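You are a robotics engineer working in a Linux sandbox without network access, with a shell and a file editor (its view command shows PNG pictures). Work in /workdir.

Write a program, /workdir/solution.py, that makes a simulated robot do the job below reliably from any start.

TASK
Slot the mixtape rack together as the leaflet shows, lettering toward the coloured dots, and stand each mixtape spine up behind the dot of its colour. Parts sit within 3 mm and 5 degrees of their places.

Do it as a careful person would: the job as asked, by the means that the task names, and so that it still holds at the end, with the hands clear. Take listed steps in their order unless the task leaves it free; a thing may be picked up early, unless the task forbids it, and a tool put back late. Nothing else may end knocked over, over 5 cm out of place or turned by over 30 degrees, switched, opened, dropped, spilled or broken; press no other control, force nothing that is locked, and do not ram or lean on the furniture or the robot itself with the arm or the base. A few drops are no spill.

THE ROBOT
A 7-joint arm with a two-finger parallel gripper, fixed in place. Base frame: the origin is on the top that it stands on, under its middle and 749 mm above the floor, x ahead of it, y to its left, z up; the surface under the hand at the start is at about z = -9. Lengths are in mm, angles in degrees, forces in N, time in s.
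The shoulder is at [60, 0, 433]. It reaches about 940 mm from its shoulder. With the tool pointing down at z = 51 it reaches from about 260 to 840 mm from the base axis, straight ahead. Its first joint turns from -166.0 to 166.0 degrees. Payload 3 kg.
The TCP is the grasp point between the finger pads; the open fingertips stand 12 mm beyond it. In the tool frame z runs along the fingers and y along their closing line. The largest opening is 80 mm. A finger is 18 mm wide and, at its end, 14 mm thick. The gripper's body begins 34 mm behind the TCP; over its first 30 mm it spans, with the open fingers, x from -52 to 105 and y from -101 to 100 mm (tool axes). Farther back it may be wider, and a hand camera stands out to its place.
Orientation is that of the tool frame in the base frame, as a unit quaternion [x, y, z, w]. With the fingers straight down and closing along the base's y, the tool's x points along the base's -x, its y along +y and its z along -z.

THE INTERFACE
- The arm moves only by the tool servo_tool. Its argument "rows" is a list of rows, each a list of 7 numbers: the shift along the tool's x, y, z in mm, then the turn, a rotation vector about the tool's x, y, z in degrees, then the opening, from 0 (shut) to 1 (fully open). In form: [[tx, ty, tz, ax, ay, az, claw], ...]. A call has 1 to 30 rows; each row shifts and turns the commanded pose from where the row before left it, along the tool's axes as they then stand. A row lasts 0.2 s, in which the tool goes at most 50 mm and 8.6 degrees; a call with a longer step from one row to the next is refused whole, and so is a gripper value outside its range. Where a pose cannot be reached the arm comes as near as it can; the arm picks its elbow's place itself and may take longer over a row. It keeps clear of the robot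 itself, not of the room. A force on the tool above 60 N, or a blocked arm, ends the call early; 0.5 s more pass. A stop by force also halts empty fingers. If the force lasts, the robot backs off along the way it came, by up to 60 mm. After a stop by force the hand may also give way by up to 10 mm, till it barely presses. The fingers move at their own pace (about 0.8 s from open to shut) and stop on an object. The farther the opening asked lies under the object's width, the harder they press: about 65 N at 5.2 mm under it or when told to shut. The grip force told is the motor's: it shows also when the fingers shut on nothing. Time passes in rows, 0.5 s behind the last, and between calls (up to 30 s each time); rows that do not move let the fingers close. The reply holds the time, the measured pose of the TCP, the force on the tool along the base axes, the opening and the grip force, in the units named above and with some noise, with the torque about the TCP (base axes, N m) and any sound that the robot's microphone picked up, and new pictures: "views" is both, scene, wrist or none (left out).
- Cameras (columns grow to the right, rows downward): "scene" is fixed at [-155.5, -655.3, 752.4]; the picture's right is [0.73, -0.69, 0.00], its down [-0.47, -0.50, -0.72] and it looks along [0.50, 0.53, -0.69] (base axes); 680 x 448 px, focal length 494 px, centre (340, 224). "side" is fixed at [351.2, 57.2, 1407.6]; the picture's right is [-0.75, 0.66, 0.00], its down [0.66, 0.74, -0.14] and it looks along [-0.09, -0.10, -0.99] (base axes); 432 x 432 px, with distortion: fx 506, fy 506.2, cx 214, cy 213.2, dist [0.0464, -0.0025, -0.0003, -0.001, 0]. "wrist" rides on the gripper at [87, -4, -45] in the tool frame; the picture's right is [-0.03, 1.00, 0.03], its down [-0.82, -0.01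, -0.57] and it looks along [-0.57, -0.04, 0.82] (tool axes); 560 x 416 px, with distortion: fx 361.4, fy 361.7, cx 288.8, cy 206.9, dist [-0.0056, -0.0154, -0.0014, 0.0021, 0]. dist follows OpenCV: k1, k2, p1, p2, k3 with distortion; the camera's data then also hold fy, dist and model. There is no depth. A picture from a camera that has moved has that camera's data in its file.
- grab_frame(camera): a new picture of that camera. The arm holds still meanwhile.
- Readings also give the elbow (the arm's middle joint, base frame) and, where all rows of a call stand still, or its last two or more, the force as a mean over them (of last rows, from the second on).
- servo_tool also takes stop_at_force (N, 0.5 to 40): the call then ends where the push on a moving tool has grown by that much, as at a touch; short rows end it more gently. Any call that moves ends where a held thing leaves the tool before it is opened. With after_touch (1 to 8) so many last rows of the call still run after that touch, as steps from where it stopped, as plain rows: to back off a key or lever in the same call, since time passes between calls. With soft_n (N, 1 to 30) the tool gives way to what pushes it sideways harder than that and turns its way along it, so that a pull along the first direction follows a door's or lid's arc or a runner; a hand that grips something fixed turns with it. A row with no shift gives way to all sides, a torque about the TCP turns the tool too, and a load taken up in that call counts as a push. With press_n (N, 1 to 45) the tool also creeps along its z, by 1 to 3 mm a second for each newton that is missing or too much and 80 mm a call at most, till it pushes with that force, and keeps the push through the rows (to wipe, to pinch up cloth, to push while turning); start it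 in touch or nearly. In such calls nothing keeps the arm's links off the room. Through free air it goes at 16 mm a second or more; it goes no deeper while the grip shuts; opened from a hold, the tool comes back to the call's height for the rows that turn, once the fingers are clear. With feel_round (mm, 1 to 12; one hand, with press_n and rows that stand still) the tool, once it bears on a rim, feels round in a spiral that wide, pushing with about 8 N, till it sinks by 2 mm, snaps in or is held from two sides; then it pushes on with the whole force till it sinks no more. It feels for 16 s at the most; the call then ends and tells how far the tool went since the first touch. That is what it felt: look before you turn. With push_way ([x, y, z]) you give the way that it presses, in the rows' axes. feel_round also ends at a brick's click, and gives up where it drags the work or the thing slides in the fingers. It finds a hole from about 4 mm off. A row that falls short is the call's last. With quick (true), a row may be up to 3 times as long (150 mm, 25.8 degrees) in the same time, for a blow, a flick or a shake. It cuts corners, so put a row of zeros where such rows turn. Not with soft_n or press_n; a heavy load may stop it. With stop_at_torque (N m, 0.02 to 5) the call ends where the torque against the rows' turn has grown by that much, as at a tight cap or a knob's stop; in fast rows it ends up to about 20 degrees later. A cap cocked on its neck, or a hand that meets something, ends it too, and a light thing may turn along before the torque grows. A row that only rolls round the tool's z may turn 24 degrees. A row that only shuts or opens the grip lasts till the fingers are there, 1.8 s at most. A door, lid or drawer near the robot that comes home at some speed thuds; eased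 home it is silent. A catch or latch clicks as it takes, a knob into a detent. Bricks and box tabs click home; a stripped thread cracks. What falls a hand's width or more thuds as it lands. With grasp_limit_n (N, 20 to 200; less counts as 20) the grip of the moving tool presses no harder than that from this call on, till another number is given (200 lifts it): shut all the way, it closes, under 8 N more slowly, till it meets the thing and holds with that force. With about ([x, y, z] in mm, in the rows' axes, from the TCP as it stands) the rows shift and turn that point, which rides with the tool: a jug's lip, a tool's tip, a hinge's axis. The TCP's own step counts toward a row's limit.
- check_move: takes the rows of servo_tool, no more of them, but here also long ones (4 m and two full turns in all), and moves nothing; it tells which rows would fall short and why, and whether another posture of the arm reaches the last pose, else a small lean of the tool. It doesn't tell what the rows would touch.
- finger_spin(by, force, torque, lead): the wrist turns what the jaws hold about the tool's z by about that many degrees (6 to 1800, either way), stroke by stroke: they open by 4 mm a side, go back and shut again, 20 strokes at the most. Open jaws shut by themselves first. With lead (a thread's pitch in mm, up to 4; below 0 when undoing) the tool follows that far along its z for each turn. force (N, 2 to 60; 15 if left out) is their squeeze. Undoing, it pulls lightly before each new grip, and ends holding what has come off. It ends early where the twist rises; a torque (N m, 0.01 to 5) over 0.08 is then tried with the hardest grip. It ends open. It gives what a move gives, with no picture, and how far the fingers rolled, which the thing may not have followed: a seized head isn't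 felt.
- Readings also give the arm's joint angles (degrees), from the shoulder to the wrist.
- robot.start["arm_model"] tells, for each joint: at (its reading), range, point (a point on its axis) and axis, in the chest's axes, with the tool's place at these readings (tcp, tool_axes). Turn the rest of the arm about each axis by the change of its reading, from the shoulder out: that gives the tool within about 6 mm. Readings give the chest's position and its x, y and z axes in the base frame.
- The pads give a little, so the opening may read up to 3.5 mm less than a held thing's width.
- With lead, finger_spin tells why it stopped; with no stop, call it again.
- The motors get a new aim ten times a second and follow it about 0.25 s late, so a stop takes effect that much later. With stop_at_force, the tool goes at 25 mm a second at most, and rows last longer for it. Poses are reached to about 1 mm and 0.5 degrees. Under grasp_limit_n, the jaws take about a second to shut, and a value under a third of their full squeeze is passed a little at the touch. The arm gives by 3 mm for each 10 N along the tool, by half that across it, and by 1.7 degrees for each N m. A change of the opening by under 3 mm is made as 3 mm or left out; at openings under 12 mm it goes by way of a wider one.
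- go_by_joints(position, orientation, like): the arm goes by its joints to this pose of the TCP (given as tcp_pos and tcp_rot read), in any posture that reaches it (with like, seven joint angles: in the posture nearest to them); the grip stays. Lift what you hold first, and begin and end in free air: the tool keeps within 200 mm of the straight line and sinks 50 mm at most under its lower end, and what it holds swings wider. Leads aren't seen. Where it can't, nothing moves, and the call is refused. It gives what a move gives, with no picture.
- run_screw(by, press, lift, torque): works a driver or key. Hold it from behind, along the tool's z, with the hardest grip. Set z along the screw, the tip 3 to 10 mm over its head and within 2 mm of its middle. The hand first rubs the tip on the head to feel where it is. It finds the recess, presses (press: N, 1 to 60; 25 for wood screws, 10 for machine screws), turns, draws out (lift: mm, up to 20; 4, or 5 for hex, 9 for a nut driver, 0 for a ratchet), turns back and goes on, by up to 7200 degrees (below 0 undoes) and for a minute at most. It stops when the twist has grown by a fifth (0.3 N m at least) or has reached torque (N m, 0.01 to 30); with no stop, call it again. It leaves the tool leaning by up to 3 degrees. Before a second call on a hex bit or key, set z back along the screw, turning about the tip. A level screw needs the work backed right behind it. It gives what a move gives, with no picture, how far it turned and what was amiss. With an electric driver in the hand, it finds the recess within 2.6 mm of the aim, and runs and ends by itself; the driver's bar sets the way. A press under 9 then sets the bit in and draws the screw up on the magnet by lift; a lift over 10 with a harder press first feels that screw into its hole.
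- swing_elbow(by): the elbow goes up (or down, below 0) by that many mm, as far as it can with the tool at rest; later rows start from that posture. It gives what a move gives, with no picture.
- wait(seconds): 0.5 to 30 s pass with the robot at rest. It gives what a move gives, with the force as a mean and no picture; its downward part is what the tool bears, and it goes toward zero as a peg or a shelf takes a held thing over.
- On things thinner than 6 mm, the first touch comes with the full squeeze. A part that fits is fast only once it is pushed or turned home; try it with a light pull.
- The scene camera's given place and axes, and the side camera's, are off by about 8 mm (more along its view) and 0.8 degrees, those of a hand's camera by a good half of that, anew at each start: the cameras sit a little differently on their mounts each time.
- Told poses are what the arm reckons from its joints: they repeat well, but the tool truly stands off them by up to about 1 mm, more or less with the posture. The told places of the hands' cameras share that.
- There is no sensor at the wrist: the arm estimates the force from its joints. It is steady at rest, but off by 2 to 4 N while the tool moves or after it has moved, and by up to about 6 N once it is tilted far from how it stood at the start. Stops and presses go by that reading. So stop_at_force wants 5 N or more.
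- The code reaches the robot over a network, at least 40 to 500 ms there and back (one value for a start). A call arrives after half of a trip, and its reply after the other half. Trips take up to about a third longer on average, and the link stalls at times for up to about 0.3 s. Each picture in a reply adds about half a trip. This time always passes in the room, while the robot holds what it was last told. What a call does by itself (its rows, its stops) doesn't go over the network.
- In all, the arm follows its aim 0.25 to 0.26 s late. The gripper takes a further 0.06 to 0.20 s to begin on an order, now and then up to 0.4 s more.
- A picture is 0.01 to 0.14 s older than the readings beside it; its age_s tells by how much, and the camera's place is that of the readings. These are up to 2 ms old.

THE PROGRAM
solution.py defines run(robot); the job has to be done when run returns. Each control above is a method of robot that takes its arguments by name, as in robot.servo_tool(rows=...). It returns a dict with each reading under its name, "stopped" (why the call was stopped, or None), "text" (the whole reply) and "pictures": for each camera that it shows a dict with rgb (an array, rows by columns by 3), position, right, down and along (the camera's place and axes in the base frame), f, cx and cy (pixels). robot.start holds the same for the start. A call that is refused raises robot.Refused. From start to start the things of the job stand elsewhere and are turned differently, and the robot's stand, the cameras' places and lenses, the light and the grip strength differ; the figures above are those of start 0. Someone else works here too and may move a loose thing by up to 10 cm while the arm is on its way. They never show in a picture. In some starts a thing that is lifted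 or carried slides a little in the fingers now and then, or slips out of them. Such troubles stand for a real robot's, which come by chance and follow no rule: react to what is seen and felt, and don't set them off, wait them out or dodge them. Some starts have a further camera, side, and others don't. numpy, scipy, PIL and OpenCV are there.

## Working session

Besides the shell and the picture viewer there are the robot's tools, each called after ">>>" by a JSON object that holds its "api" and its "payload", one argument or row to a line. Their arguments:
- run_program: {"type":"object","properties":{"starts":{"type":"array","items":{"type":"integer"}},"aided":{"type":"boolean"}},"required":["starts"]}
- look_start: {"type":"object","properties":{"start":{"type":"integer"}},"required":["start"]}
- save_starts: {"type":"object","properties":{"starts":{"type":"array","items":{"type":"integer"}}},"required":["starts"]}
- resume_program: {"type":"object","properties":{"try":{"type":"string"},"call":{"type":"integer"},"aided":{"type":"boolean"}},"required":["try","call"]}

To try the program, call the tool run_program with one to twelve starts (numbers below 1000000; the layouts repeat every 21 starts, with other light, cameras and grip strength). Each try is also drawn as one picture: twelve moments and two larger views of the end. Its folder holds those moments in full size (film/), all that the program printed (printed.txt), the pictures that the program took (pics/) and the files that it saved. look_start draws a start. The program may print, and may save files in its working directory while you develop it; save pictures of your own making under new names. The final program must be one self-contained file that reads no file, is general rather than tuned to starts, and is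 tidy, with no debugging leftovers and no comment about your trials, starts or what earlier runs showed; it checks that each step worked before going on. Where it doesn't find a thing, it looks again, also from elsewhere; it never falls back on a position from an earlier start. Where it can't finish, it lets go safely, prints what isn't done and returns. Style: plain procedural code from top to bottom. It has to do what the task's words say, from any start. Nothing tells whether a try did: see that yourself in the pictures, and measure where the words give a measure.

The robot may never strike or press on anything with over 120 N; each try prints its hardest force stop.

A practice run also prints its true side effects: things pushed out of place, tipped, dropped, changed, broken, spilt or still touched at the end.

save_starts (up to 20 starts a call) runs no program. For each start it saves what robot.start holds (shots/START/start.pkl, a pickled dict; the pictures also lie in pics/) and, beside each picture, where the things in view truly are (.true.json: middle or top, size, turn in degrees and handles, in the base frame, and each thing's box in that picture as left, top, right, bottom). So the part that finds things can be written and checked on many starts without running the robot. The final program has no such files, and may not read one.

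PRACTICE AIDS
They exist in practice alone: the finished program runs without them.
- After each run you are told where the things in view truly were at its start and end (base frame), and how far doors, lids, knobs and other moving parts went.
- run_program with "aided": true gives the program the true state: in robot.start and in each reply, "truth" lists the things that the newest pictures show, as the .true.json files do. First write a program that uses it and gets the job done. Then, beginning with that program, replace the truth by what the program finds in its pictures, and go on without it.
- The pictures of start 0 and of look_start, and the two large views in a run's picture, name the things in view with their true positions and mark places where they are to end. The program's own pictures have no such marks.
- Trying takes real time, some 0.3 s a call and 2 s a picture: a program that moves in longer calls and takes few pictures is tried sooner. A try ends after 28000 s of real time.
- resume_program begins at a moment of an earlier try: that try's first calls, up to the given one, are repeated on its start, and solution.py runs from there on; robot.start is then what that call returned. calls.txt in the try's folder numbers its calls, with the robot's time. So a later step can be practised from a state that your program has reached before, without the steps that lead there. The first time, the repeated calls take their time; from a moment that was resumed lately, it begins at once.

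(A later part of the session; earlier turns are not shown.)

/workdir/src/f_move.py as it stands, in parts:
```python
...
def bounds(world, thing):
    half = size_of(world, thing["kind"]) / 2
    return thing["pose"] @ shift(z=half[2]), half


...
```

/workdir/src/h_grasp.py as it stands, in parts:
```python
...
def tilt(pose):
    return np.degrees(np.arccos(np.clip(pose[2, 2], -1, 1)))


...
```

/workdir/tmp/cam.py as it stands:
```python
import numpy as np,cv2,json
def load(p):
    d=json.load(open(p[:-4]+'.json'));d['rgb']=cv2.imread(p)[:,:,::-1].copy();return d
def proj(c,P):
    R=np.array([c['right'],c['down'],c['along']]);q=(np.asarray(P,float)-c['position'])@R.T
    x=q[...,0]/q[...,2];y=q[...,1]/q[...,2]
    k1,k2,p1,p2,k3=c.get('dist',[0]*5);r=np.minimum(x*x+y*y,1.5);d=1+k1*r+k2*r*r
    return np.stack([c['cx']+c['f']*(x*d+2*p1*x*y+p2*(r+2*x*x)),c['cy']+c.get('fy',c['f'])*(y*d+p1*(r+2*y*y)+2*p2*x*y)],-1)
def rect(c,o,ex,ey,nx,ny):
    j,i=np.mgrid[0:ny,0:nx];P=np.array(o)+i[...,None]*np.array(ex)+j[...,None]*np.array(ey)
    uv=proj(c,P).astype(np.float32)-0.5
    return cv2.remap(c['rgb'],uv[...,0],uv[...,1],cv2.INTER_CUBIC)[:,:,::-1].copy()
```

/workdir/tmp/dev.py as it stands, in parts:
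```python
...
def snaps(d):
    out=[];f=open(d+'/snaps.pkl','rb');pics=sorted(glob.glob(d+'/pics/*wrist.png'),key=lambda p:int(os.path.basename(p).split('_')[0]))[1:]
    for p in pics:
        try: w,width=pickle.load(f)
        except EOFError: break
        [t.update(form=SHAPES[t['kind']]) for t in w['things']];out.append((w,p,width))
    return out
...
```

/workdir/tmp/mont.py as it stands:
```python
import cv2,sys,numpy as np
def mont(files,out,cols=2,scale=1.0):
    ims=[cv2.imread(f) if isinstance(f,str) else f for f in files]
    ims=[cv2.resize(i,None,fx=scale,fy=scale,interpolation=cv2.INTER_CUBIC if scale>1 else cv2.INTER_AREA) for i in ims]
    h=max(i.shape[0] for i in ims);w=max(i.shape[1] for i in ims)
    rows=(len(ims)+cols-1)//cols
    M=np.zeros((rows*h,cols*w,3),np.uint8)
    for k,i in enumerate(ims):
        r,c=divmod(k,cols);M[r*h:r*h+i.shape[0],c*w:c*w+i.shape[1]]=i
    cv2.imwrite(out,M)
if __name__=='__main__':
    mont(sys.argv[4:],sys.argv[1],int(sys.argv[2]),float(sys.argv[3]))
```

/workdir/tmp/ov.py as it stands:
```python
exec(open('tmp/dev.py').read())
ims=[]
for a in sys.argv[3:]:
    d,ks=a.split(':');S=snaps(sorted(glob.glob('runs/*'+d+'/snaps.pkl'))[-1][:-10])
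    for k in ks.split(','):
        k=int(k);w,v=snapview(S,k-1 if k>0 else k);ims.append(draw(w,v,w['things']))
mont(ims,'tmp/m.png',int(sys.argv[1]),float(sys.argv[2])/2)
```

View /workdir/tmp/m.png

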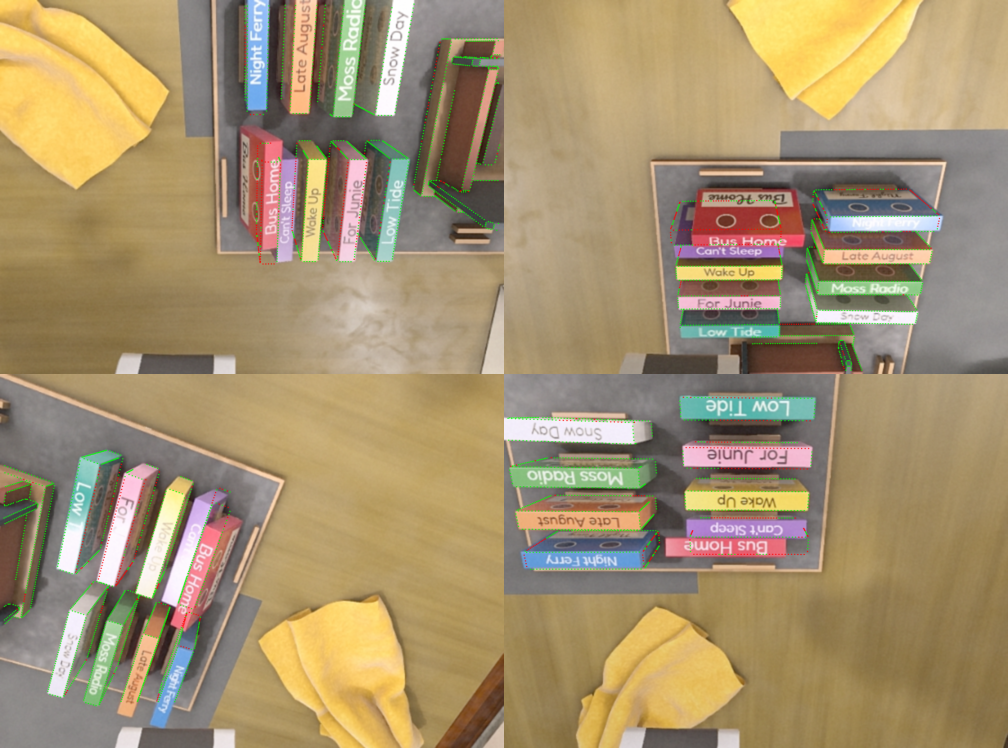

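```bash
cd /workdir && for s in 107 116; do echo == $s; grep -n -e '!!' -e TROUBLE -e UNKNOWN -e FINAL -e DROP -e 'stand up' -e dragged -e missed runs/034_start$s/log.txt | cut -c1-130 | awk -F: '!seen[$2]++' | head -64; done
```

```text
== 107
136:DROP divider [-4.8 344.8 155.8 -5.3 6.0 -0.3]
137:  !! 286.8 {'heard': 'thud'} [396.3, 60.4, 212.3]
138:TROUBLE divider 4 the fingers don't hold it [396.2 60.4 212.3 -43.5 -147.6 -2.7]
179:stand up 100.816 to [-107.7 263.8 76.4 -69.3 69.3 69.3]
185:  !! 355.1 {'stopped in row 21': 'the held thing left the tool; the commanded pose is now the measured one'} [372.2, 165.8, 12
187:TROUBLE divider 4 the fingers don't hold it [372.2 165.8 129.7 37.0 162.5 -20.8]
229:  dragged [28.8 46.9 0.0] [28.6 45.1 -8.6] None [1.2, -2.0, 6.1]
272:stand up 89.797 to [-107.7 263.8 76.4 -69.3 69.3 69.3]
277:  missed [-0.0 0.8 -4.9 -0.1 -0.1 -0.3] 58.7 [-0.8, -1.8, 6.8]
278:TROUBLE divider 4 the fingers did not get round it [340.6 235.9 12.0 47.4 173.4 0.4]
312:stand up 89.74 to [-92.7 311.9 76.4 -90.7 52.4 90.7]
317:  missed [-0.4 0.9 -7.0 -0.2 0.0 0.1] 70.8 [1.3, 0.0, 4.5]
318:TROUBLE divider 4 the fingers did not get round it [376.3 203.8 15.0 46.6 173.7 0.7]
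352:stand up 89.827 to [-107.7 263.8 76.4 -69.3 69.3 69.3]
357:  missed [-0.1 0.5 -6.4 -0.1 -0.1 -0.1] 67.8 [-0.4, -1.0, 5.5]
358:TROUBLE divider 4 the fingers did not get round it [363.6 205.6 14.4 45.5 173.9 0.2]
393:stand up 89.802 to [-133.5 322.8 76.4 -110.4 -29.6 -110.4]
398:  missed [0.7 0.3 -3.6 0.3 0.2 0.3] 58.7 [-3.2, -0.4, 5.1]
399:TROUBLE divider 4 the fingers did not get round it [417.9 179.2 10.9 -173.6 46.2 -0.4]
433:stand up 89.825 to [-92.7 311.9 76.4 -90.7 52.4 90.7]
438:  missed [-0.5 0.8 -6.2 -0.3 0.2 0.3] 64.8 [-1.2, -1.4, 3.6]
439:TROUBLE divider 4 the fingers did not get round it [383.8 190.8 13.9 46.2 173.8 0.7]
472:stand up 89.808 to [-133.5 322.8 76.4 -110.4 -29.6 -110.4]
477:  missed [0.2 -1.0 -5.1 0.2 -0.0 0.1] 62.7 [-2.4, -1.4, 5.6]
478:TROUBLE divider 4 the fingers did not get round it [372.3 195.0 13.2 -173.5 47.1 0.2]
503:FINAL [0.4 0.2 0.9]
536:stand up 89.798 to [-107.7 263.8 76.4 -69.3 69.3 69.3]
541:  missed [-1.3 0.8 -4.9 -0.2 0.4 -0.0] 62.7 [-1.1, -2.9, 4.2]
542:TROUBLE divider 4 the fingers did not get round it [375.8 192.6 14.5 43.6 159.8 -5.2]
575:stand up 89.78 to [-107.7 263.8 76.4 -69.3 69.3 69.3]
580:  missed [-0.7 0.9 -4.4 -0.1 -0.0 0.5] 58.7 [-1.1, -3.2, 4.0]
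581:TROUBLE divider 4 the fingers did not get round it [339.1 223.5 13.1 44.7 159.2 -5.5]
616:stand up 89.824 to [-133.5 322.8 76.4 -110.4 -29.6 -110.4]
621:  missed [0.3 -0.4 -3.6 0.3 -0.1 0.1] 62.7 [-1.5, -0.7, 3.7]
622:TROUBLE divider 4 the fingers did not get round it [382.1 187.4 11.8 -173.1 47.8 0.2]
655:stand up 89.819 to [-107.7 263.8 76.4 -69.3 69.3 69.3]
670:stand up 89.953 to [-107.7 293.7 -0.0 0.0 0.0 -90.0]
758:DROP tape [75.2 -381.4 108.1 -1.6 -1.2 2.3]
759:  !! 1482.5 {'heard': 'thud'} [65.5, -592.7, 176.1]
760:TROUBLE the mixtape for dot 1 the fingers don't hold it [65.6 -592.7 176.0 42.2 163.9 -6.3]
790:stand up 90.153 to [-107.7 259.4 53.3 -69.3 -69.3 -69.3]
805:stand up 89.957 to [-107.7 293.7 -0.0 0.0 -0.0 90.0]
864:DROP tape [71.3 -308.8 104.0 -1.9 -5.1 -178.7]
865:TROUBLE the mixtape for dot 3 the fingers don't hold it [103.2 -528.2 172.8 44.5 165.9 -8.3]
895:stand up 30.547 to [107.7 293.7 -0.0 0.0 -0.0 90.0]
944:TROUBLE the mixtape for dot 5 no grip
950:DROP tape [-64.2 -301.0 156.4 5.7 -9.3 176.5]
951:  !! 2106.7 {'heard': 'thud'} [11.6, -475.6, 223.0]
952:TROUBLE the mixtape for dot 6 the fingers don't hold it [11.6 -475.6 223.0 -53.0 -169.4 -10.7]
983:stand up 53.853 to [-107.7 259.4 53.3 -69.3 69.3 69.3]
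998:stand up 89.957 to [-107.7 293.7 -0.0 0.0 0.0 -90.0]
1019:  !! 2321.7 {'out of reach, approached as far as the arm can': 'row 15 (row 15: joint 4 at its end (1 is at the shoulder); sh
1080:TROUBLE the mixtape for dot 9 it is not where it was [15.0 -368.1 207.7 -112.8 -136.0 -14.0]
1126:FINAL [0.4 0.8 0.4 0.2 0.9 0.4 0.8 0.7 0.7 1.1 0.4 0.6 0.5 0.4]
1185:TROUBLE the mixtape for dot 5 it is not where it was [387.7 97.3 178.1 -112.6 -135.9 -13.8]
1219:UNKNOWN teal mixtape [155.0, -472.0, 37.0] 148.0 0 [3.0, 72.0]
1225:TROUBLE the mixtape for dot 5 it is not where it was [168.1 270.1 240.7 102.4 126.6 -8.7]
1311:  dragged [55.0 -58.1 0.0] [53.6 -57.5 0.1] None [-6.5, 2.1, 6.4]
1343:UNKNOWN teal mixtape [157.0, -476.0, 37.0] 148.0 0 [3.0, 72.0]
1412:  dragged [37.0 124.6 0.0] [7.7 26.5 0.0] None [-4.7, -8.5, 9.3]
1448:UNKNOWN teal mixtape [157.0, -475.0, 37.0] 148.0 0 [3.0, 72.0]
1517:  !! 3023.3 {'stopped in row 5': 'the force on the tool passed its limit at 60 N (the readings are from after the stop); the 
1518:  dragged [94.4 89.4 0.0] [6.2 5.9 -0.1] stopped in row 5: the force on the tool passed its limit at 60 N (the readings are f
1558:  dragged [18.6 -77.8 0.0] [4.0 -13.1 -0.1] None [-3.3, 6.8, 5.7]
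== 116
54:  !! 75.3 {'stopped in row 5': 'the force on the tool passed its limit at 60 N (the readings are from after the stop); the comm
136:DROP divider [-3.1 311.3 154.7 4.3 -3.9 175.1]
137:  !! 286.6 {'heard': 'thud'} [323.0, -115.1, 215.6]
138:TROUBLE divider 4 the fingers don't hold it [323.0 -115.0 215.5 -17.0 -166.3 -5.6]
179:stand up 100.338 to [-132.0 319.0 75.5 -23.5 87.8 23.5]
196:stand up 90.08 to [-106.4 241.9 0.0 -0.0 -0.0 90.0]
289:DROP tape [-73.0 -324.3 122.0 -4.7 0.2 0.4]
290:  !! 714.3 {'heard': 'thud'} [152.9, -725.8, 193.6]
291:TROUBLE the mixtape for dot 2 the fingers don't hold it [152.9 -725.8 193.5 -10.4 -179.2 7.4]
317:UNKNOWN orange mixtape [164.0, -704.0, 51.0] 173.0 17 [16.0, 86.0]
318:UNKNOWN green mixtape [166.0, -686.0, 44.0] 173.0 11 [9.0, 79.0]
324:TROUBLE the mixtape for dot 2 no grip
353:TROUBLE the mixtape for dot 4 it is not where it was [156.8 -694.1 136.3 -11.0 -179.2 0.2]
391:  missed [0.3 -1.3 -16.7 0.2 0.2 -0.0] 27.0 [-1.8, 1.2, 2.3]
392:TROUBLE the mixtape for dot 4 the fingers did not get round it [157.7 -692.0 95.0 -11.1 -176.3 25.9]
417:  missed [0.3 -1.4 -16.4 0.1 -0.1 0.2] 27.0 [-1.0, 0.8, 1.9]
418:TROUBLE the mixtape for dot 4 the fingers did not get round it [164.6 -693.3 94.9 -11.4 -176.5 25.6]
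443:  missed [0.3 -0.4 -16.8 0.2 0.1 0.0] 27.0 [-1.1, -1.7, 1.8]
444:TROUBLE the mixtape for dot 4 the fingers did not get round it [171.8 -693.1 94.8 -11.2 -176.3 25.7]
469:  missed [-0.5 -0.5 -16.4 0.2 0.2 -0.1] 27.0 [0.6, 0.8, 1.6]
470:TROUBLE the mixtape for dot 4 the fingers did not get round it [151.5 -690.5 94.7 -11.1 -176.3 25.7]
495:  missed [-0.6 1.0 -16.3 0.2 -0.1 0.0] 27.0 [-0.2, -1.9, -0.3]
496:TROUBLE the mixtape for dot 4 the fingers did not get round it [171.1 -693.5 94.6 163.6 -10.3 -1.7]
521:  missed [-2.4 -0.5 -17.5 -0.1 -0.2 -0.0] 27.0 [-0.7, -0.6, -0.8]
522:TROUBLE the mixtape for dot 4 the fingers did not get round it [164.4 -692.2 96.2 8.4 169.1 -25.2]
537:UNKNOWN green mixtape [167.0, -686.0, 44.0] 173.0 11 [9.0, 79.0]
547:  missed [-3.0 -0.6 -17.0 -0.1 -0.1 -0.5] 27.0 [-0.2, 0.2, 1.9]
548:TROUBLE the mixtape for dot 4 the fingers did not get round it [158.1 -691.4 95.9 7.7 169.4 -25.1]
569:DROP tape [73.3 -231.5 110.3 -2.3 -1.4 2.4]
570:  !! 1314.3 {'heard': 'thud'} [335.0, -656.7, 183.1]
571:TROUBLE the mixtape for dot 5 the fingers don't hold it [335.0 -656.7 183.1 -7.4 -170.8 2.9]
602:TROUBLE the mixtape for dot 5 no grip
608:  !! 1386.2 {'heard': 'thud'} [247.2, -577.5, 228.7]
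610:TROUBLE the mixtape for dot 6 the arm was stopped on its way (the held thing left the tool; the commanded pose is now the meas
638:UNKNOWN orange mixtape [157.0, -757.0, 27.0] 173.0 90 [19.0, 35.0]
644:TROUBLE the mixtape for dot 6 no grip
645:TROUBLE the mixtape for dot 7 no grip
646:TROUBLE the mixtape for dot 8 no grip
652:TROUBLE the mixtape for dot 9 no grip
653:stand up 0.428 to [106.4 290.3 0.0 0.0 -0.0 -90.0]
659:DROP tape [53.0 -232.0 155.3 2.3 -19.1 -174.9]
660:TROUBLE the mixtape for dot 1 the fingers don't hold it [257.3 -638.6 232.2 4.7 178.1 -19.5]
723:FINAL [0.4 2.4 0.7 0.9 0.3 0.1 1.4 0.4]
758:TROUBLE the mixtape for dot 7 it is not where it was [162.8 -386.0 202.7 -81.9 -153.9 -3.3]
785:UNKNOWN orange mixtape [157.0, -758.0, 27.0] 173.0 90 [19.0, 35.0]
786:UNKNOWN purple mixtape [302.0, -764.0, 43.0] 173.0 0 [9.0, 77.0]
821:TROUBLE the mixtape for dot 7 it is not where it was [162.9 -387.1 202.3 -82.4 -154.1 -3.5]
925:TROUBLE the mixtape for dot 7 it is not where it was [287.3 -172.5 199.1 -76.8 -144.0 -10.2]
961:TROUBLE the mixtape for dot 7 it is not where it was [287.3 -172.7 199.0 -77.0 -143.9 -10.2]
997:TROUBLE the mixtape for dot 7 it is not where it was [287.4 -172.0 199.4 -77.3 -143.7 -10.1]
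1032:TROUBLE the mixtape for dot 7 it is not where it was [287.4 -172.5 199.1 -76.6 -144.0 -10.2]
1068:TROUBLE the mixtape for dot 7 it is not where it was [287.4 -172.5 199.7 -77.2 -143.7 -10.1]
1105:TROUBLE the mixtape for dot 7 it is not where it was [287.2 -172.6 200.2 -76.8 -144.0 -9.7]
```

```bash
cd /workdir && sed -n 262,318p runs/034_start107/log.txt | cut -c1-150 | grep -v cand; sed -n 289,392p runs/034_start116/log.txt | cut -c1-150 | grep -v "cand .* 0\.[0-6][0-9]* [0-9]* \[" | grep -v snap;  sed -n 569,660p runs/034_start116/log.txt | cut -c1-130 | grep -v "cand .* 0\.[0-6][0-9]* [0-9]* \["
```

```text
 snap 44 t 454.6
 snap 45 t 457.5
 snap 46 t 460.5
 snap 47 t 467.2
  refit divider  [-0.2 0.4 -0.4 0.1 0.0 -0.0] 0.84 390
stand up 89.797 to [-107.7 263.8 76.4 -69.3 69.3 69.3]
take divider [-47.0 -8.9 37.7 0.0 127.3 127.3] 0.0 20 8 10.6
 snap 48 t 479.8
  refit divider  [0.0 -0.1 0.1 -0.0 0.0 -0.1] 0.82 76
  short time_s: 490.4 tcp_pos: [340.8, 235.6, 12.0] tcp_rot: [0.267, 0.964, 0.007, 0.002] force: [-1.8, 0.6, 3.8] wrist_torque: [-0.03, -0.36, 0.2] gr
  missed [-0.0 0.8 -4.9 -0.1 -0.1 -0.3] 58.7 [-0.8, -1.8, 6.8]
TROUBLE divider 4 the fingers did not get round it [340.6 235.9 12.0 47.4 173.4 0.4]
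 snap 49 t 505.1
 snap 50 t 508.4
 snap 51 t 511.5
 snap 52 t 514.9
  refit base  [-0.7 -0.1 -0.0 0.0 -0.0 -0.0] 0.89 11
  refit tape  [0.0 0.0 0.0 -0.0 -0.0 -0.0] 0.0 0
  refit tape  [0.0 0.0 0.0 -0.0 -0.0 -0.0] 0.0 0
  refit tape  [0.0 0.0 0.0 -0.0 -0.0 -0.0] 0.0 0
  refit tape  [0.0 0.0 0.0 -0.0 -0.0 -0.0] 0.0 0
  refit tape  [0.0 0.0 0.0 -0.0 -0.0 0.0] 0.0 0
  refit tape  [0.0 0.0 0.0 -0.0 -0.0 0.0] 0.0 0
  refit tape  [0.0 0.0 0.0 0.0 0.0 0.0] 0.0 0
  refit tape  [0.0 0.0 0.0 0.0 0.0 0.0] 0.0 0
  refit tape  [0.0 0.0 0.0 0.0 0.0 0.0] 0.0 0
  refit tape  [0.0 0.0 0.0 0.0 0.0 0.0] 0.0 0
  refit tape  [0.0 0.0 0.0 0.0 -0.0 -0.0] 0.0 0
  refit tape  [0.0 0.0 0.0 0.0 -0.0 -0.0] 0.0 0
  refit tape  [0.0 -0.0 0.0 -0.0 -0.0 0.0] 0.0 0
  refit tape  [0.0 -0.0 0.0 -0.0 -0.0 0.0] 0.0 0
  refit rail  [0.3 -0.2 0.0 -0.1 0.0 -0.1] 0.96 5
  refit rail  [0.3 -0.2 0.0 -0.1 0.0 -0.1] 0.96 5
  refit tape  [0.0 0.0 0.0 0.0 0.0 0.0] 0.0 0
  refit tape  [0.0 0.0 0.0 0.0 0.0 0.0] 0.0 0
  refit sign  [0.0 0.0 0.0 -0.0 -0.0 -0.0] 0.0 0
  refit sign  [0.0 0.0 0.0 -0.0 -0.0 -0.0] 0.0 0
  refit tape  [0.0 0.0 0.0 -0.0 -0.0 0.0] 0.0 0
  refit tape  [0.0 0.0 0.0 -0.0 -0.0 0.0] 0.0 0
  refit divider  [0.4 0.0 -1.2 -0.3 -0.8 0.2] 0.85 312
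 snap 53 t 522.9
 snap 54 t 525.8
 snap 55 t 528.8
 snap 56 t 535.4
  refit divider  [0.1 0.1 -0.1 0.5 -0.0 -0.1] 0.83 390
stand up 89.74 to [-92.7 311.9 76.4 -90.7 52.4 90.7]
take divider [-0.0 -9.6 29.9 0.0 127.3 127.3] -0.0 40 8 11.0
 snap 57 t 543.9
  refit divider  [-0.3 -0.3 -0.1 0.1 -0.1 -0.0] 0.79 75
  short time_s: 554.5 tcp_pos: [376.7, 204.1, 15.2] tcp_rot: [0.26, 0.966, 0.005, 0.003] force: [-0.8, -2.0, 3.4] wrist_torque: [0.31, -0.12, 0.16] gr
  missed [-0.4 0.9 -7.0 -0.2 0.0 0.1] 70.8 [1.3, 0.0, 4.5]
TROUBLE divider 4 the fingers did not get round it [376.3 203.8 15.0 46.6 173.7 0.7]
DROP tape [-73.0 -324.3 122.0 -4.7 0.2 0.4]
  !! 714.3 {'heard': 'thud'} [152.9, -725.8, 193.6]
TROUBLE the mixtape for dot 2 the fingers don't hold it [152.9 -725.8 193.5 -10.4 -179.2 7.4]
  refit base  [-0.4 -0.3 -0.9 -0.2 0.2 -0.2] 0.94 469
  refit tape  [-0.1 -0.2 0.1 0.0 0.0 -0.0] 0.94 116
  refit tape  [0.4 0.1 -0.7 0.2 -0.1 0.1] 0.97 105
  refit tape  [0.0 -4.1 3.8 -0.2 0.2 -0.2] 0.68 125
  refit tape  [-0.1 2.8 0.8 -7.1 0.2 -0.0] 0.72 131
  refit tape  [0.0 -4.1 3.8 -0.2 0.2 -0.2] 0.68 125
  refit tape  [-0.4 0.1 -0.5 0.1 0.2 -0.0] 0.97 100
  refit tape  [-0.1 -0.1 -0.2 -0.2 0.2 -0.1] 0.96 123
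  refit tape  [-0.3 0.2 -0.4 0.0 0.2 -0.1] 0.97 112
  refit tape  [-0.2 0.3 -0.2 0.1 -0.0 -0.1] 0.96 99
  refit tape  [-0.3 0.2 -0.5 0.0 0.1 -0.0] 0.95 96
cand fallen tape 0.72 53 [248.2 -548.9 122.0] 90.114
cand fallen tape 0.91 17 [258.3 -531.5 41.8] 92.197
cand fallen tape 0.9 45 [229.4 -559.4 16.1] 70.484
cand fallen tape 0.9 51 [213.1 -539.2 16.8] 89.287
UNKNOWN orange mixtape [164.0, -704.0, 51.0] 173.0 17 [16.0, 86.0]
UNKNOWN green mixtape [166.0, -686.0, 44.0] 173.0 11 [9.0, 79.0]
  refit tape  [-0.0 -2.7 0.1 -0.5 -0.2 0.3] 0.83 41
TROUBLE the mixtape for dot 2 no grip
take tape [7.0 0.0 62.7 -180.0 0.0 0.0] 0.0 1 8 1.1
  refit tape  [0.2 -0.1 0.3 0.0 0.0 -0.0] 1.0 39
  width 16.0 16.4 [-0.5, 0.6, 0.8]
  lifted [-0.5, 0.5, -0.3] 16.0 None
  refit tape held [1.0 -0.3 2.0 -0.4 0.7 0.0] 0.92 23
  true [-1.1 0.3 -1.8] 1 1.274
  refit base  [-0.2 0.3 1.0 0.1 0.1 0.1] 0.9 301
  refit tape held [-0.1 0.1 -0.2 -0.2 -0.1 -0.0] 0.92 23
  true [-0.2 0.8 -1.7] 1 2.274
  end [-0.2 0.4 -1.9 0.5 -0.4 0.1] STOP [-0.2, -2.4, 2.0]
  pressed 20 [-0.2 -0.4 -1.5 -0.1 -0.7 -0.1] STOP [-1.2, 0.1, 2.8]
  pressed 30 [0.1 -0.3 -1.5 -0.3 -0.5 -0.2] STOP [-1.4, -1.5, 2.7]
  pressed 40 [-1.1 -0.2 -1.7 0.2 0.1 0.0] STOP [-0.3, 0.3, 5.1]
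  refit base  [0.0 -0.0 0.2 0.2 0.1 0.0] 0.84 302
  refit tape  [-1.7 0.0 -0.3 -0.3 -0.1 0.0] 0.97 34
  misfit [-1.7 -0.0 -0.4 -1.7 0.1 -0.1]
  refit base  [-0.1 -0.0 -0.4 -0.0 -0.1 0.0] 0.91 975
  refit tape  [-2.2 0.6 -0.2 0.2 -0.1 0.0] 0.99 59
  misfit [-2.2 0.6 -0.3 -2.2 0.7 -0.1]
take tape [-7.0 0.0 62.7 0.0 180.0 0.0] 0.0 0 8 0.9
  refit tape  [22.8 0.2 -0.1 -0.1 -0.2 0.6] 0.72 39
TROUBLE the mixtape for dot 4 it is not where it was [156.8 -694.1 136.3 -11.0 -179.2 0.2]
  refit base  [0.2 0.3 -0.5 -0.2 -0.0 -0.1] 0.94 784
  refit tape  [-0.1 -0.0 -0.0 -0.1 0.0 0.1] 0.91 123
  refit tape  [-0.1 -0.0 -0.3 -0.1 -0.1 -0.0] 0.97 94
  refit tape  [0.0 0.0 0.0 -0.0 0.0 -0.0] 0.0 0
  refit tape  [0.0 -0.1 -0.2 -0.1 -0.0 0.0] 0.98 126
  refit tape  [0.2 -0.1 -0.0 -0.1 -0.1 0.0] 0.89 121
  refit tape  [0.0 -0.3 -0.2 -0.1 -0.0 0.0] 0.96 126
  refit tape  [-0.0 0.1 -0.4 0.1 0.0 0.0] 0.96 114
  refit tape  [0.4 -1.7 -0.4 -0.7 -0.2 0.1] 0.92 49
cand fallen tape 0.97 133 [162.8 -704.4 51.0] 16.448
cand fallen tape 0.98 132 [162.8 -704.4 51.0] 16.444
cand fallen tape 0.74 133 [163.9 -693.3 47.3] 24.578
cand fallen tape 0.97 133 [162.8 -704.4 50.9] 16.45
cand fallen tape 0.97 133 [162.8 -704.4 51.0] 16.449
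cand fallen tape 0.97 133 [162.8 -704.4 51.0] 16.449
cand fallen tape 0.91 52 [256.0 -537.1 37.8] 90.621
cand fallen tape 0.98 133 [162.8 -704.4 51.0] 163.565
UNKNOWN green mixtape [166.0, -686.0, 44.0] 173.0 11 [9.0, 79.0]
  refit tape  [0.3 -0.1 -0.1 -0.4 0.1 -0.0] 0.93 138
take tape [-7.0 0.0 62.7 0.0 180.0 0.0] 0.0 0 8 1.6
  refit tape  [0.0 -0.0 -0.1 0.3 0.2 -0.1] 0.96 39
  short time_s: 895.1 tcp_pos: [158.2, -691.6, 94.8] tcp_rot: [0.062, 0.987, -0.145, -0.013] force: [1.2, 0.2, -0.1] wrist_torque: [0.05, 0.01, -0.11]
  missed [0.3 -1.3 -16.7 0.2 0.2 -0.0] 27.0 [-1.8, 1.2, 2.3]
TROUBLE the mixtape for dot 4 the fingers did not get round it [157.7 -692.0 95.0 -11.1 -176.3 25.9]
DROP tape [73.3 -231.5 110.3 -2.3 -1.4 2.4]
  !! 1314.3 {'heard': 'thud'} [335.0, -656.7, 183.1]
TROUBLE the mixtape for dot 5 the fingers don't hold it [335.0 -656.7 183.1 -7.4 -170.8 2.9]
 snap 147 t 1320.2
 snap 148 t 1323.6
 snap 149 t 1330.5
 snap 150 t 1333.4
  refit base  [-0.7 -0.2 -0.5 -0.0 -0.0 0.1] 0.92 1023
  refit tape  [-0.1 -0.2 0.3 0.0 0.1 -0.0] 0.89 96
  refit tape  [0.0 0.0 0.0 0.0 0.0 -0.0] 0.0 0
  refit tape  [0.1 0.1 0.6 -0.0 -0.1 -0.2] 0.94 97
  refit tape  [0.1 0.3 0.3 0.0 -0.0 0.1] 0.95 128
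  refit tape  [0.2 0.5 0.2 0.3 0.0 0.1] 0.92 121
  refit tape  [0.6 0.3 0.5 0.0 -0.1 0.0] 0.97 87
  refit tape  [0.8 -2.7 1.1 -0.9 -0.4 0.3] 0.88 41
  refit tape  [-0.2 -0.0 0.6 0.1 0.1 -0.1] 0.97 96
cand fallen tape 0.95 126 [367.7 -626.0 24.1] 90.339
cand fallen tape 0.94 126 [367.7 -626.0 24.2] 89.667
cand fallen tape 0.94 126 [367.7 -626.0 24.2] 89.661
cand fallen tape 0.75 115 [367.1 -625.2 24.5] 100.678
cand fallen tape 0.76 126 [366.8 -625.0 24.4] 85.766
cand fallen tape 0.76 115 [367.1 -625.1 24.5] 100.427
cand fallen tape 0.77 115 [367.1 -625.1 24.4] 79.693
cand fallen tape 0.78 31 [151.5 -561.5 189.3] 89.922
cand fallen tape 0.79 38 [145.3 -560.2 177.8] 89.35
cand fallen tape 0.96 64 [165.5 -686.4 44.6] 11.102
UNKNOWN green mixtape [166.0, -686.0, 44.0] 173.0 11 [9.0, 79.0]
 snap 151 t 1343.2
 snap 152 t 1346.7
 snap 153 t 1354.2
 snap 154 t 1357.5
  refit tape  [0.1 -0.1 -0.1 -0.2 -0.0 0.0] 0.99 113
TROUBLE the mixtape for dot 5 no grip
take tape [7.0 0.0 62.7 -180.0 0.0 0.0] 0.0 1 8 0.9
 snap 155 t 1364.6
  refit tape  [-0.2 -0.1 -0.1 0.0 0.1 0.1] 0.97 39
  width 15.7 16.4 [-1.9, 1.5, 1.9]
  lifted [-1.4, -1.1, -2.1] 15.7 None
  !! 1386.2 {'heard': 'thud'} [247.2, -577.5, 228.7]
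  other posture [-70.6 26.0 -1.4 114.8 0.5 39.2 -64.3] [-70.0 13.6 3.8 138.6 -3.6 28.0 -56.0]
TROUBLE the mixtape for dot 6 the arm was stopped on its way (the held thing left the tool; the commanded pose is now the measured
 snap 156 t 1389.0
 snap 157 t 1392.4
 snap 158 t 1399.5
 snap 159 t 1402.6
  refit base  [0.4 -0.1 0.3 0.1 0.0 0.0] 0.93 1369
  refit tape  [-0.2 -6.9 0.1 -0.2 0.1 0.1] 0.56 135
  refit tape  [0.1 1.1 1.9 11.7 0.1 -0.1] 0.85 137
  refit tape  [-0.1 -0.0 0.0 0.2 -0.1 -0.0] 0.54 3
  refit tape  [-0.3 0.1 -0.2 0.1 0.0 -0.1] 0.9 132
  refit tape  [-0.1 -1.1 0.9 -0.4 0.0 -0.0] 0.99 114
  refit tape  [-0.8 0.7 -0.4 -0.0 0.1 -0.2] 0.92 47
  refit tape  [-0.4 -2.7 -1.5 -10.8 0.5 -0.0] 0.82 50
  refit tape  [0.4 0.5 -2.7 -1.3 -0.4 0.1] 0.64 108
  refit tape  [0.7 4.1 1.2 5.2 -0.5 -0.9] 0.9 104
cand tape 0.4 0.89 98 [164.8 -692.1 9.2 0.0 0.1 -7.2]
cand fallen tape 0.97 122 [246.7 -630.9 38.2] 59.61
cand fallen tape 0.97 122 [246.7 -630.9 38.2] 120.388
cand fallen tape 0.97 122 [246.7 -630.9 38.2] 59.471
cand fallen tape 0.83 118 [246.1 -635.4 40.9] 121.092
cand fallen tape 0.97 122 [246.7 -630.9 38.2] 120.515
cand fallen tape 0.87 119 [246.3 -634.3 39.6] 59.028
cand fallen tape 0.71 125 [246.7 -633.1 36.4] 54.447
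UNKNOWN orange mixtape [157.0, -757.0, 27.0] 173.0 90 [19.0, 35.0]
 snap 160 t 1415.6
 snap 161 t 1418.9
 snap 162 t 1426.2
 snap 163 t 1429.6
  refit tape  [0.1 0.4 -0.2 0.3 -0.2 -0.1] 0.92 143
TROUBLE the mixtape for dot 6 no grip
TROUBLE the mixtape for dot 7 no grip
TROUBLE the mixtape for dot 8 no grip
 snap 164 t 1434.8
 snap 165 t 1437.9
 snap 166 t 1445.1
 snap 167 t 1448.5
  refit tape  [0.1 -0.5 -0.5 -0.4 -0.3 0.1] 0.97 130
TROUBLE the mixtape for dot 9 no grip
stand up 0.428 to [106.4 290.3 0.0 0.0 -0.0 -90.0]
take tape [37.7 -0.0 69.7 -180.0 0.0 0.0] 12.0 26 8 9.8
 snap 168 t 1456.0
  refit tape  [-0.2 -1.2 0.2 -0.2 0.1 0.2] 0.92 39
  width 17.5 16.4 [-1.0, -1.4, 0.4]
  lifted [-2.0, 0.2, -1.8] 17.4 None
DROP tape [53.0 -232.0 155.3 2.3 -19.1 -174.9]
TROUBLE the mixtape for dot 1 the fingers don't hold it [257.3 -638.6 232.2 4.7 178.1 -19.5]
```

```bash
cd /workdir && cat tmp/top.py | head -30; python3 tmp/top.py 2 start107:47 start107:56 start104 start108
```

```text
# top view of the last world of runs: top.py 031_start54[:snap] ...
exec(open('tmp/dev.py').read())
ims=[]
for a in sys.argv[2:]:
    d,k=(a+':0').split(':')[:2];S=snaps(sorted(glob.glob('runs/*'+d+'/snaps.pkl'))[-1][:-10]);w=S[int(k)-1][0]
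    im=np.full((400,640,3),255,np.uint8);K=inverse(w['kit'])
    px=lambda p:(np.c_[320-p[:,1]*.6,170-p[:,0]*.6]*16).astype(np.int32)
    def bx(b,c,t=1):
        P=moved(K@b[0],np.array(list(itertools.product((-1,1),repeat=3)))*b[1]);cv2.polylines(im,[cv2.convexHull(px(P))],True,c,t,cv2.LINE_AA,4)
    for b in STAND: bx(b,(200,120,0))
    for b in tray_boxes(w): bx(b,(170,170,170))
    for t in w['things']:
        b=bounds(w,t);bx(b,(0,0,255) if t.get('fallen') else (0,0,0),2 if t.get('fallen') else 1)
        if t.get('fallen'): print(d,t['kind'],(K@b[0])[:3,3].round(),'x',(K@b[0])[:3,0],'z',(K@b[0])[:3,2])
    cv2.putText(im,a,(5,15),0,.5,(0,0,0));ims.append(im)
mont(ims,'tmp/m.png',int(sys.argv[1]),0.8)
start107 divider [-91. 462.  -6.] x [ 1.    0.01 -0.  ] z [-0.01  1.    0.  ]
start107 divider [-92. 461.  -6.] x [ 1.    0.03 -0.  ] z [-0.03  1.   -0.  ]
start104 tape [  44. -209.   28.] x [ 1.   -0.02  0.02] z [0.   0.74 0.67]
start108 divider [  3. 193.  18.] x [-1.  0.  0.] z [-0.   -0.84  0.54]
```

View /workdir/tmp/m.png

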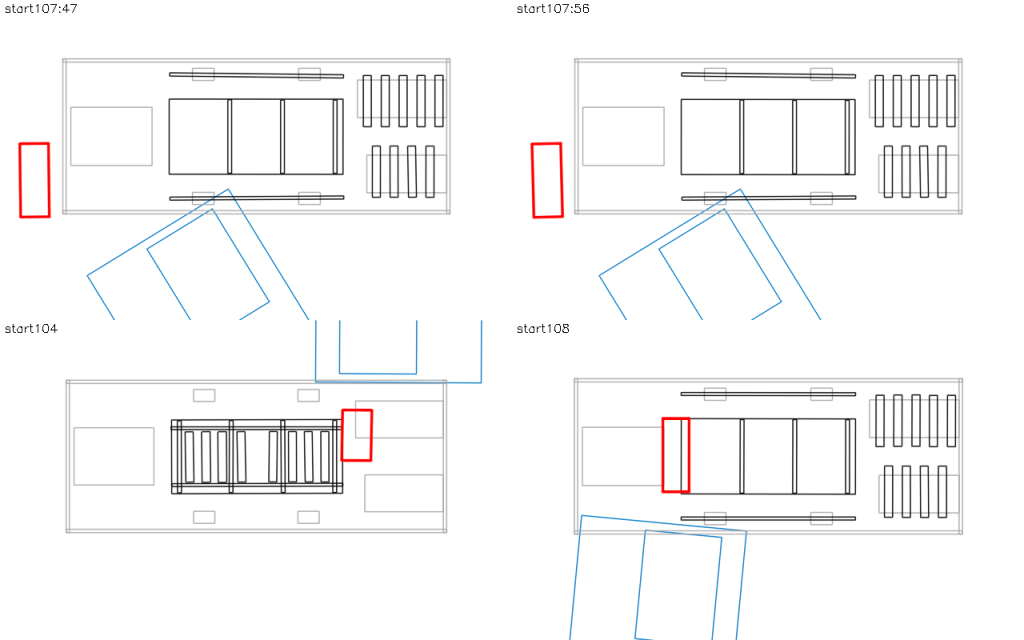

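```bash
cd /workdir && cat > tmp/tv.py <<'E'
exec(open('tmp/dev.py').read())
for a in sys.argv[1:]:
    d,ks=a.split(':');S=snaps(sorted(glob.glob('runs/*'+d+'/snaps.pkl'))[-1][:-10])
    for k in ks.split(','):
        w=S[int(k)-1][0]
        for t in w['things']:
            if t.get('fallen'):
                c=bounds(w,t)[0][:3,3];tr=min(w['truth'],key=lambda x:np.linalg.norm(c-x.get('centre',[9e9]*3)))
                print(k,t['kind'],c.round(1),round(tilt(t['pose'])),'|',tr['name'],tr['centre'],tr['foot_top_z'],tr['tilt'],'level',round(w['level'],1))
E
python3 tmp/tv.py start107:48,57,66,75; python3 tmp/ov.py 2 1.0 start107:48,57
```

```text
48 divider [376.4 204.3  -1.9] 90 | rack divider [376.0, 204.0, -3.0] [-7.0, 1.0] 90 level 4.3
57 divider [375.8 203.2  -1.9] 90 | rack divider [376.0, 203.0, -3.0] [-7.0, 1.0] 90 level 4.3
66 divider [373.9 199.1  -1.8] 90 | rack divider [374.0, 199.0, -3.0] [-7.0, 1.0] 90 level 4.3
75 divider [372.3 196.4  -1.9] 90 | rack divider [372.0, 196.0, -3.0] [-7.0, 1.0] 90 level 4.3
```

View /workdir/tmp/m.png

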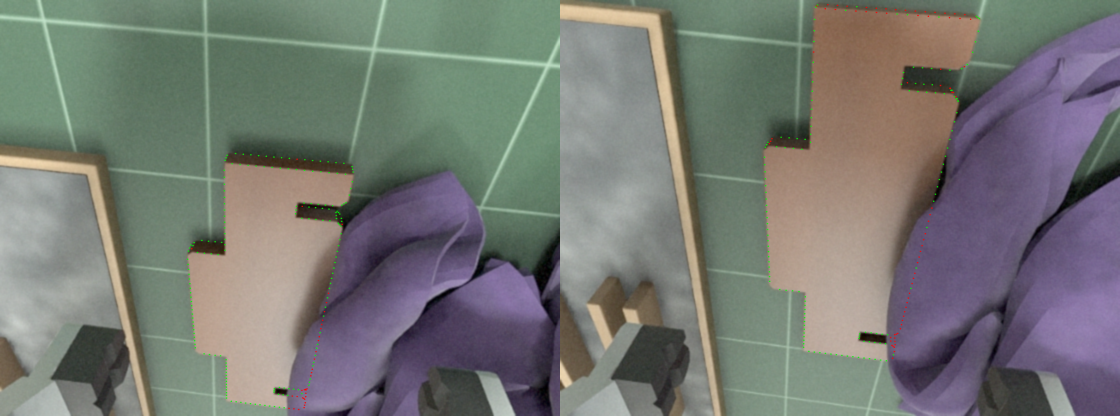

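```bash
cd /workdir && cat src/f_move.py
```

```text
# ---------------------------------------------------------------- moving

TRAVEL_HEIGHT = 135


class Trouble(Exception):
    """A step did not work."""


def size_of(world, kind):
    return 2 * SHAPES[kind]["half"] * world["scale"]


def bounds(world, thing):
    half = size_of(world, thing["kind"]) / 2
    return thing["pose"] @ shift(z=half[2]), half


def scaled_box(world, frame, limits):
    pose, half = box(*np.multiply(limits, world["scale"]))
    return frame @ pose, half


def boxes_of(world, thing):
    if thing["kind"] != "base":
        return [bounds(world, thing)]
    plate, ribs = (-80, 80, -185, 185, 0, BASE_TOP), (-40, 40, -163, 163, 0, RIB_TOP)
    return [scaled_box(world, thing["pose"], limits) for limits in (plate, ribs)]


def fingers(width):
    return [box(-9, 9, -width / 2 - 14, width / 2 + 14, -8, 12), box(-11, 11, -width / 2 - 26, width / 2 + 26, -34, -16)]


def carried_boxes(world):
    return HAND + fingers(world["opening"]) + [bounds(world, thing) for thing in world["things"] if thing["held"]]


def obstacles(world, but=None):
    """Boxes round the things, the table, and the strip behind the kit.

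    The leaflet leans in that strip, at the dividers' end. Its other end is entered only for a part that has fallen.
    """
    boxes = [one for thing in world["things"] if thing is not but and not thing["held"] for one in boxes_of(world, thing)]
    boxes.append(box(-2000, 2000, -2000, 2000, -500, world["floor"]))
    if "kit" in world:
        fallen = any(thing.get("fallen") for thing in world["things"])
        pose, half = box(0, 150, LEAFLET_END if fallen else -600, 600, 0, 335)
        boxes.append((world["kit"] @ shift(x=172) @ turn(y=30) @ pose, half))
    return boxes


def note(world, reply, aim):
    """Keeps a reply, and the pose from which the next rows count."""
    tool = told_tool(reply)
    distance, angle = apart(aim, tool)
    world.update(reply=reply, tool=tool, posture=np.array(reply["joint angles"]),
                 aim=aim if distance < 1.5 and angle < 0.8 and not reply["stopped"] else tool)


def rows_to(start, goal, opening, pace):
    six = six_of(inverse(start) @ goal)
    count = int(max(1, np.ceil(np.linalg.norm(six[:3]) / pace), np.ceil(np.linalg.norm(six[3:]) / min(pace / 2, 7))))
    return [[*(turn(*-six[3:] * row / count)[:3, :3] @ six[:3] / count).tolist(), *(six[3:] / count).tolist(),
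             float(opening) / 80] for row in range(count)]


def slide(robot, world, *legs, **options):
    """Straight moves, each leg a (pose, mm a row). Tells whether the last pose was reached."""
    rows, goal = [], world["aim"]
    for pose, pace in legs:
        rows += rows_to(goal, pose, world["opening"], pace)
        goal = pose
    for first in range(0, len(rows), 30):
        reply = robot.servo_tool(rows=rows[first:first + 30], **options)
        if reply["stopped"] or "out of reach" in reply["text"]:
            break
    note(world, reply, goal)
    distance, angle = apart(goal, world["tool"])
    return not reply["stopped"] and distance < 4 and angle < 2.5


def set_opening(robot, world, opening):
    world["opening"] = opening
    note(world, robot.servo_tool(rows=[[0, 0, 0, 0, 0, 0, float(opening) / 80]] * 2), world["aim"])
    return world["reply"]["gripper_width"]


def posture_chain(world, tools, carried):
    """The handiest clear postures in which the arm follows these poses, as far as it can, and what they cost."""
    boxes, chains, costs = obstacles(world), None, None
    for tool in tools:
        postures = postures_for(tool)
        if not len(postures):
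            break
        gaps = arm_gap(postures, boxes, carried)
        own = awkwardness(postures) + 6 * np.maximum(1 - gaps / 40, 0) ** 2 + np.where(gaps < 3, np.inf, 0)
        if chains is None:
            longer, totals = postures[:, None], own + np.linalg.norm(postures - world["posture"], axis=1) / 600
        else:
            steps = abs(postures[:, None] - chains[:, -1]).max(2)
            ways = costs + np.where(steps < 30, (steps / 8) ** 2, np.inf)
            longer, totals = np.concatenate([chains[ways.argmin(1)], postures[:, None]], 1), own + ways.min(1)
        if totals.min() == np.inf:
            break
        chains, costs = longer, totals
    if chains is None:
        return np.inf, []
    return costs.min() / chains.shape[1] + 3 * (len(tools) - chains.shape[1]), chains[costs.argmin()]


def way_is_clear(world, start, goal, height):
    """Whether the arm keeps its distance from everything while its joints run straight to another posture."""
    postures = np.linspace(start, goal, int(abs(goal - start).max() / 4) + 5)
    tools, boxes, carried = arm_at(postures)[0], obstacles(world), carried_boxes(world)
    gone = np.r_[0, np.cumsum(np.linalg.norm(np.diff(tools[:, :3, 3], axis=0), axis=1))]
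    lean = np.degrees(np.arccos(np.clip(-tools[:, 2, 2], -1, 1)))
    gaps = np.minimum(box_gap(tools, carried, boxes + STAND), arm_gap(postures, boxes, carried))
    above = box_gap(tools, carried, [box(-2000, 2000, -2000, 2000, -2000, world["floor"])])
    return lean.max() < max(lean[0], lean[-1]) + 25 and all(
        np.all(room >= np.minimum(wanted, np.minimum(room[0] + rise * gone, room[-1] + rise * (gone[-1] - gone)) - 3))
        for room, wanted, rise in ((gaps, 25, 0.08), (above, height - 15, 0.5)))


def route(world, goal, height, scattered=0):
    """Postures that lead clear of everything to the goal posture, or None. Scattered ones widen the search."""
    if way_is_clear(world, world["posture"], goal, height):
        return [goal]
    nodes, carried = [world["posture"], goal], carried_boxes(world)
    ends = arm_at(nodes)[0]
    middle = ends.mean(0)[:3, 3]
    for posture, tool in zip(nodes[:2], ends):
        outward = unit((tool[:3, 3] - SHOULDER) * [1, 1, 0])
        for rise, out, along in itertools.product((30, 90, 180, 300), (-70, 0, 70, 160), (0, 1)):
            options = postures_for(shift(*outward * out + (middle - tool[:3, 3]) * along + [0, 0, rise]) @ tool, 6.0)
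            if len(options):
                nodes.append(options[(np.linalg.norm(options - posture, axis=1) + 30 * awkwardness(options)).argmin()])
    between = np.linspace(*nodes[:2], scattered) + np.random.default_rng(0).normal(0, 18, (scattered, 7))
    nodes = np.concatenate([nodes, np.clip(between, JOINT_RANGE[:, 0] + 3, JOINT_RANGE[:, 1] - 3)])
    gaps = np.minimum(box_gap(arm_at(nodes)[0], carried, obstacles(world) + STAND), arm_gap(nodes, obstacles(world), carried))
    nodes = nodes[(gaps > 25) | (np.arange(len(nodes)) < 2)]
    lengths = np.linalg.norm(nodes[:, None] - nodes, axis=2) + 30
    for _ in range(500):
        distances, towards = dijkstra(lengths, indices=1, return_predecessors=True)
        if distances[0] > 1e5:
            break
        path = [0]
        while path[-1] != 1:
            path.append(towards[path[-1]])
        bad = next(((a, b) for a, b in zip(path, path[1:]) if not way_is_clear(world, nodes[a], nodes[b], height)), None)
        if bad is None:
            return list(nodes[path[1:]])
        lengths[bad] = lengths[bad[::-1]] = 1e6
    return None


def travel(robot, world, goal):
    """Goes through free air to a posture."""
    postures = route(world, goal, world["headroom"]) or route(world, goal, 0) or route(world, goal, 0, 60)
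    if postures is None:
        raise Trouble("there is no clear way for the arm")
    while postures:
        tool = arm_at(postures[0])[0][0]
        try:
            note(world, robot.go_by_joints(position=tool[:3, 3].tolist(), like=postures[0].tolist(),
                                           orientation=Rotation.from_matrix(tool[:3, :3]).as_quat().tolist()), tool)
        except robot.Refused as refusal:
            log("  refused", world["posture"], postures[0], refusal)  #dev
            if abs(postures[0] - world["posture"]).max() < 12 or len(postures) > 12:
                raise Trouble(f"the arm refused a move ({refusal})") from None
            postures.insert(0, (world["posture"] + postures[0]) / 2)
            continue
        if abs(postures[0] - world["posture"]).max() > 15: log("  other posture", world["posture"], postures[0])  #dev
        if world["reply"]["stopped"]:
            raise Trouble(f"the arm was stopped on its way ({world['reply']['stopped']})")
        postures.pop(0)


def snap(robot, world):
    return wrist_view(world, robot.grab_frame(camera="wrist")["pictures"]["wrist"], world["reply"]["gripper_width"])


def look(robot, world, target, distance, bearing, slant):
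    """A picture of a point from a handy pose near this distance, compass bearing and slant, or None."""
    choices, carried = [], carried_boxes(world)
    changes = itertools.product((0, -20, 20, -45, 45, -90, 90, 180), (0, -12, 12, 25), (0, -40, 50, 120))
    for price, swing, tip, back in sorted((abs(s) / 25 + abs(t) / 15 + abs(b) / 50, s, t, b) for s, t, b in changes):
        if choices and price > min(cost for cost, _ in choices):
            break
        camera = (shift(*target) @ turn(z=bearing + swing + 90) @ turn(x=180 - slant - tip) @ shift(z=-distance - back))
        tool = camera @ inverse(world["told_mount"])
        if box_gap([tool], carried, obstacles(world) + STAND)[0] > 25:
            cost, postures = posture_chain(world, [tool], carried)
            choices += [(cost + price, posture) for posture in postures]
    for _, posture in sorted(choices, key=lambda choice: choice[0])[:4]:
        try:
            travel(robot, world, posture)
        except Trouble:
            if world["reply"]["stopped"]:
                raise
            continue
        return snap(robot, world)
    return None
```

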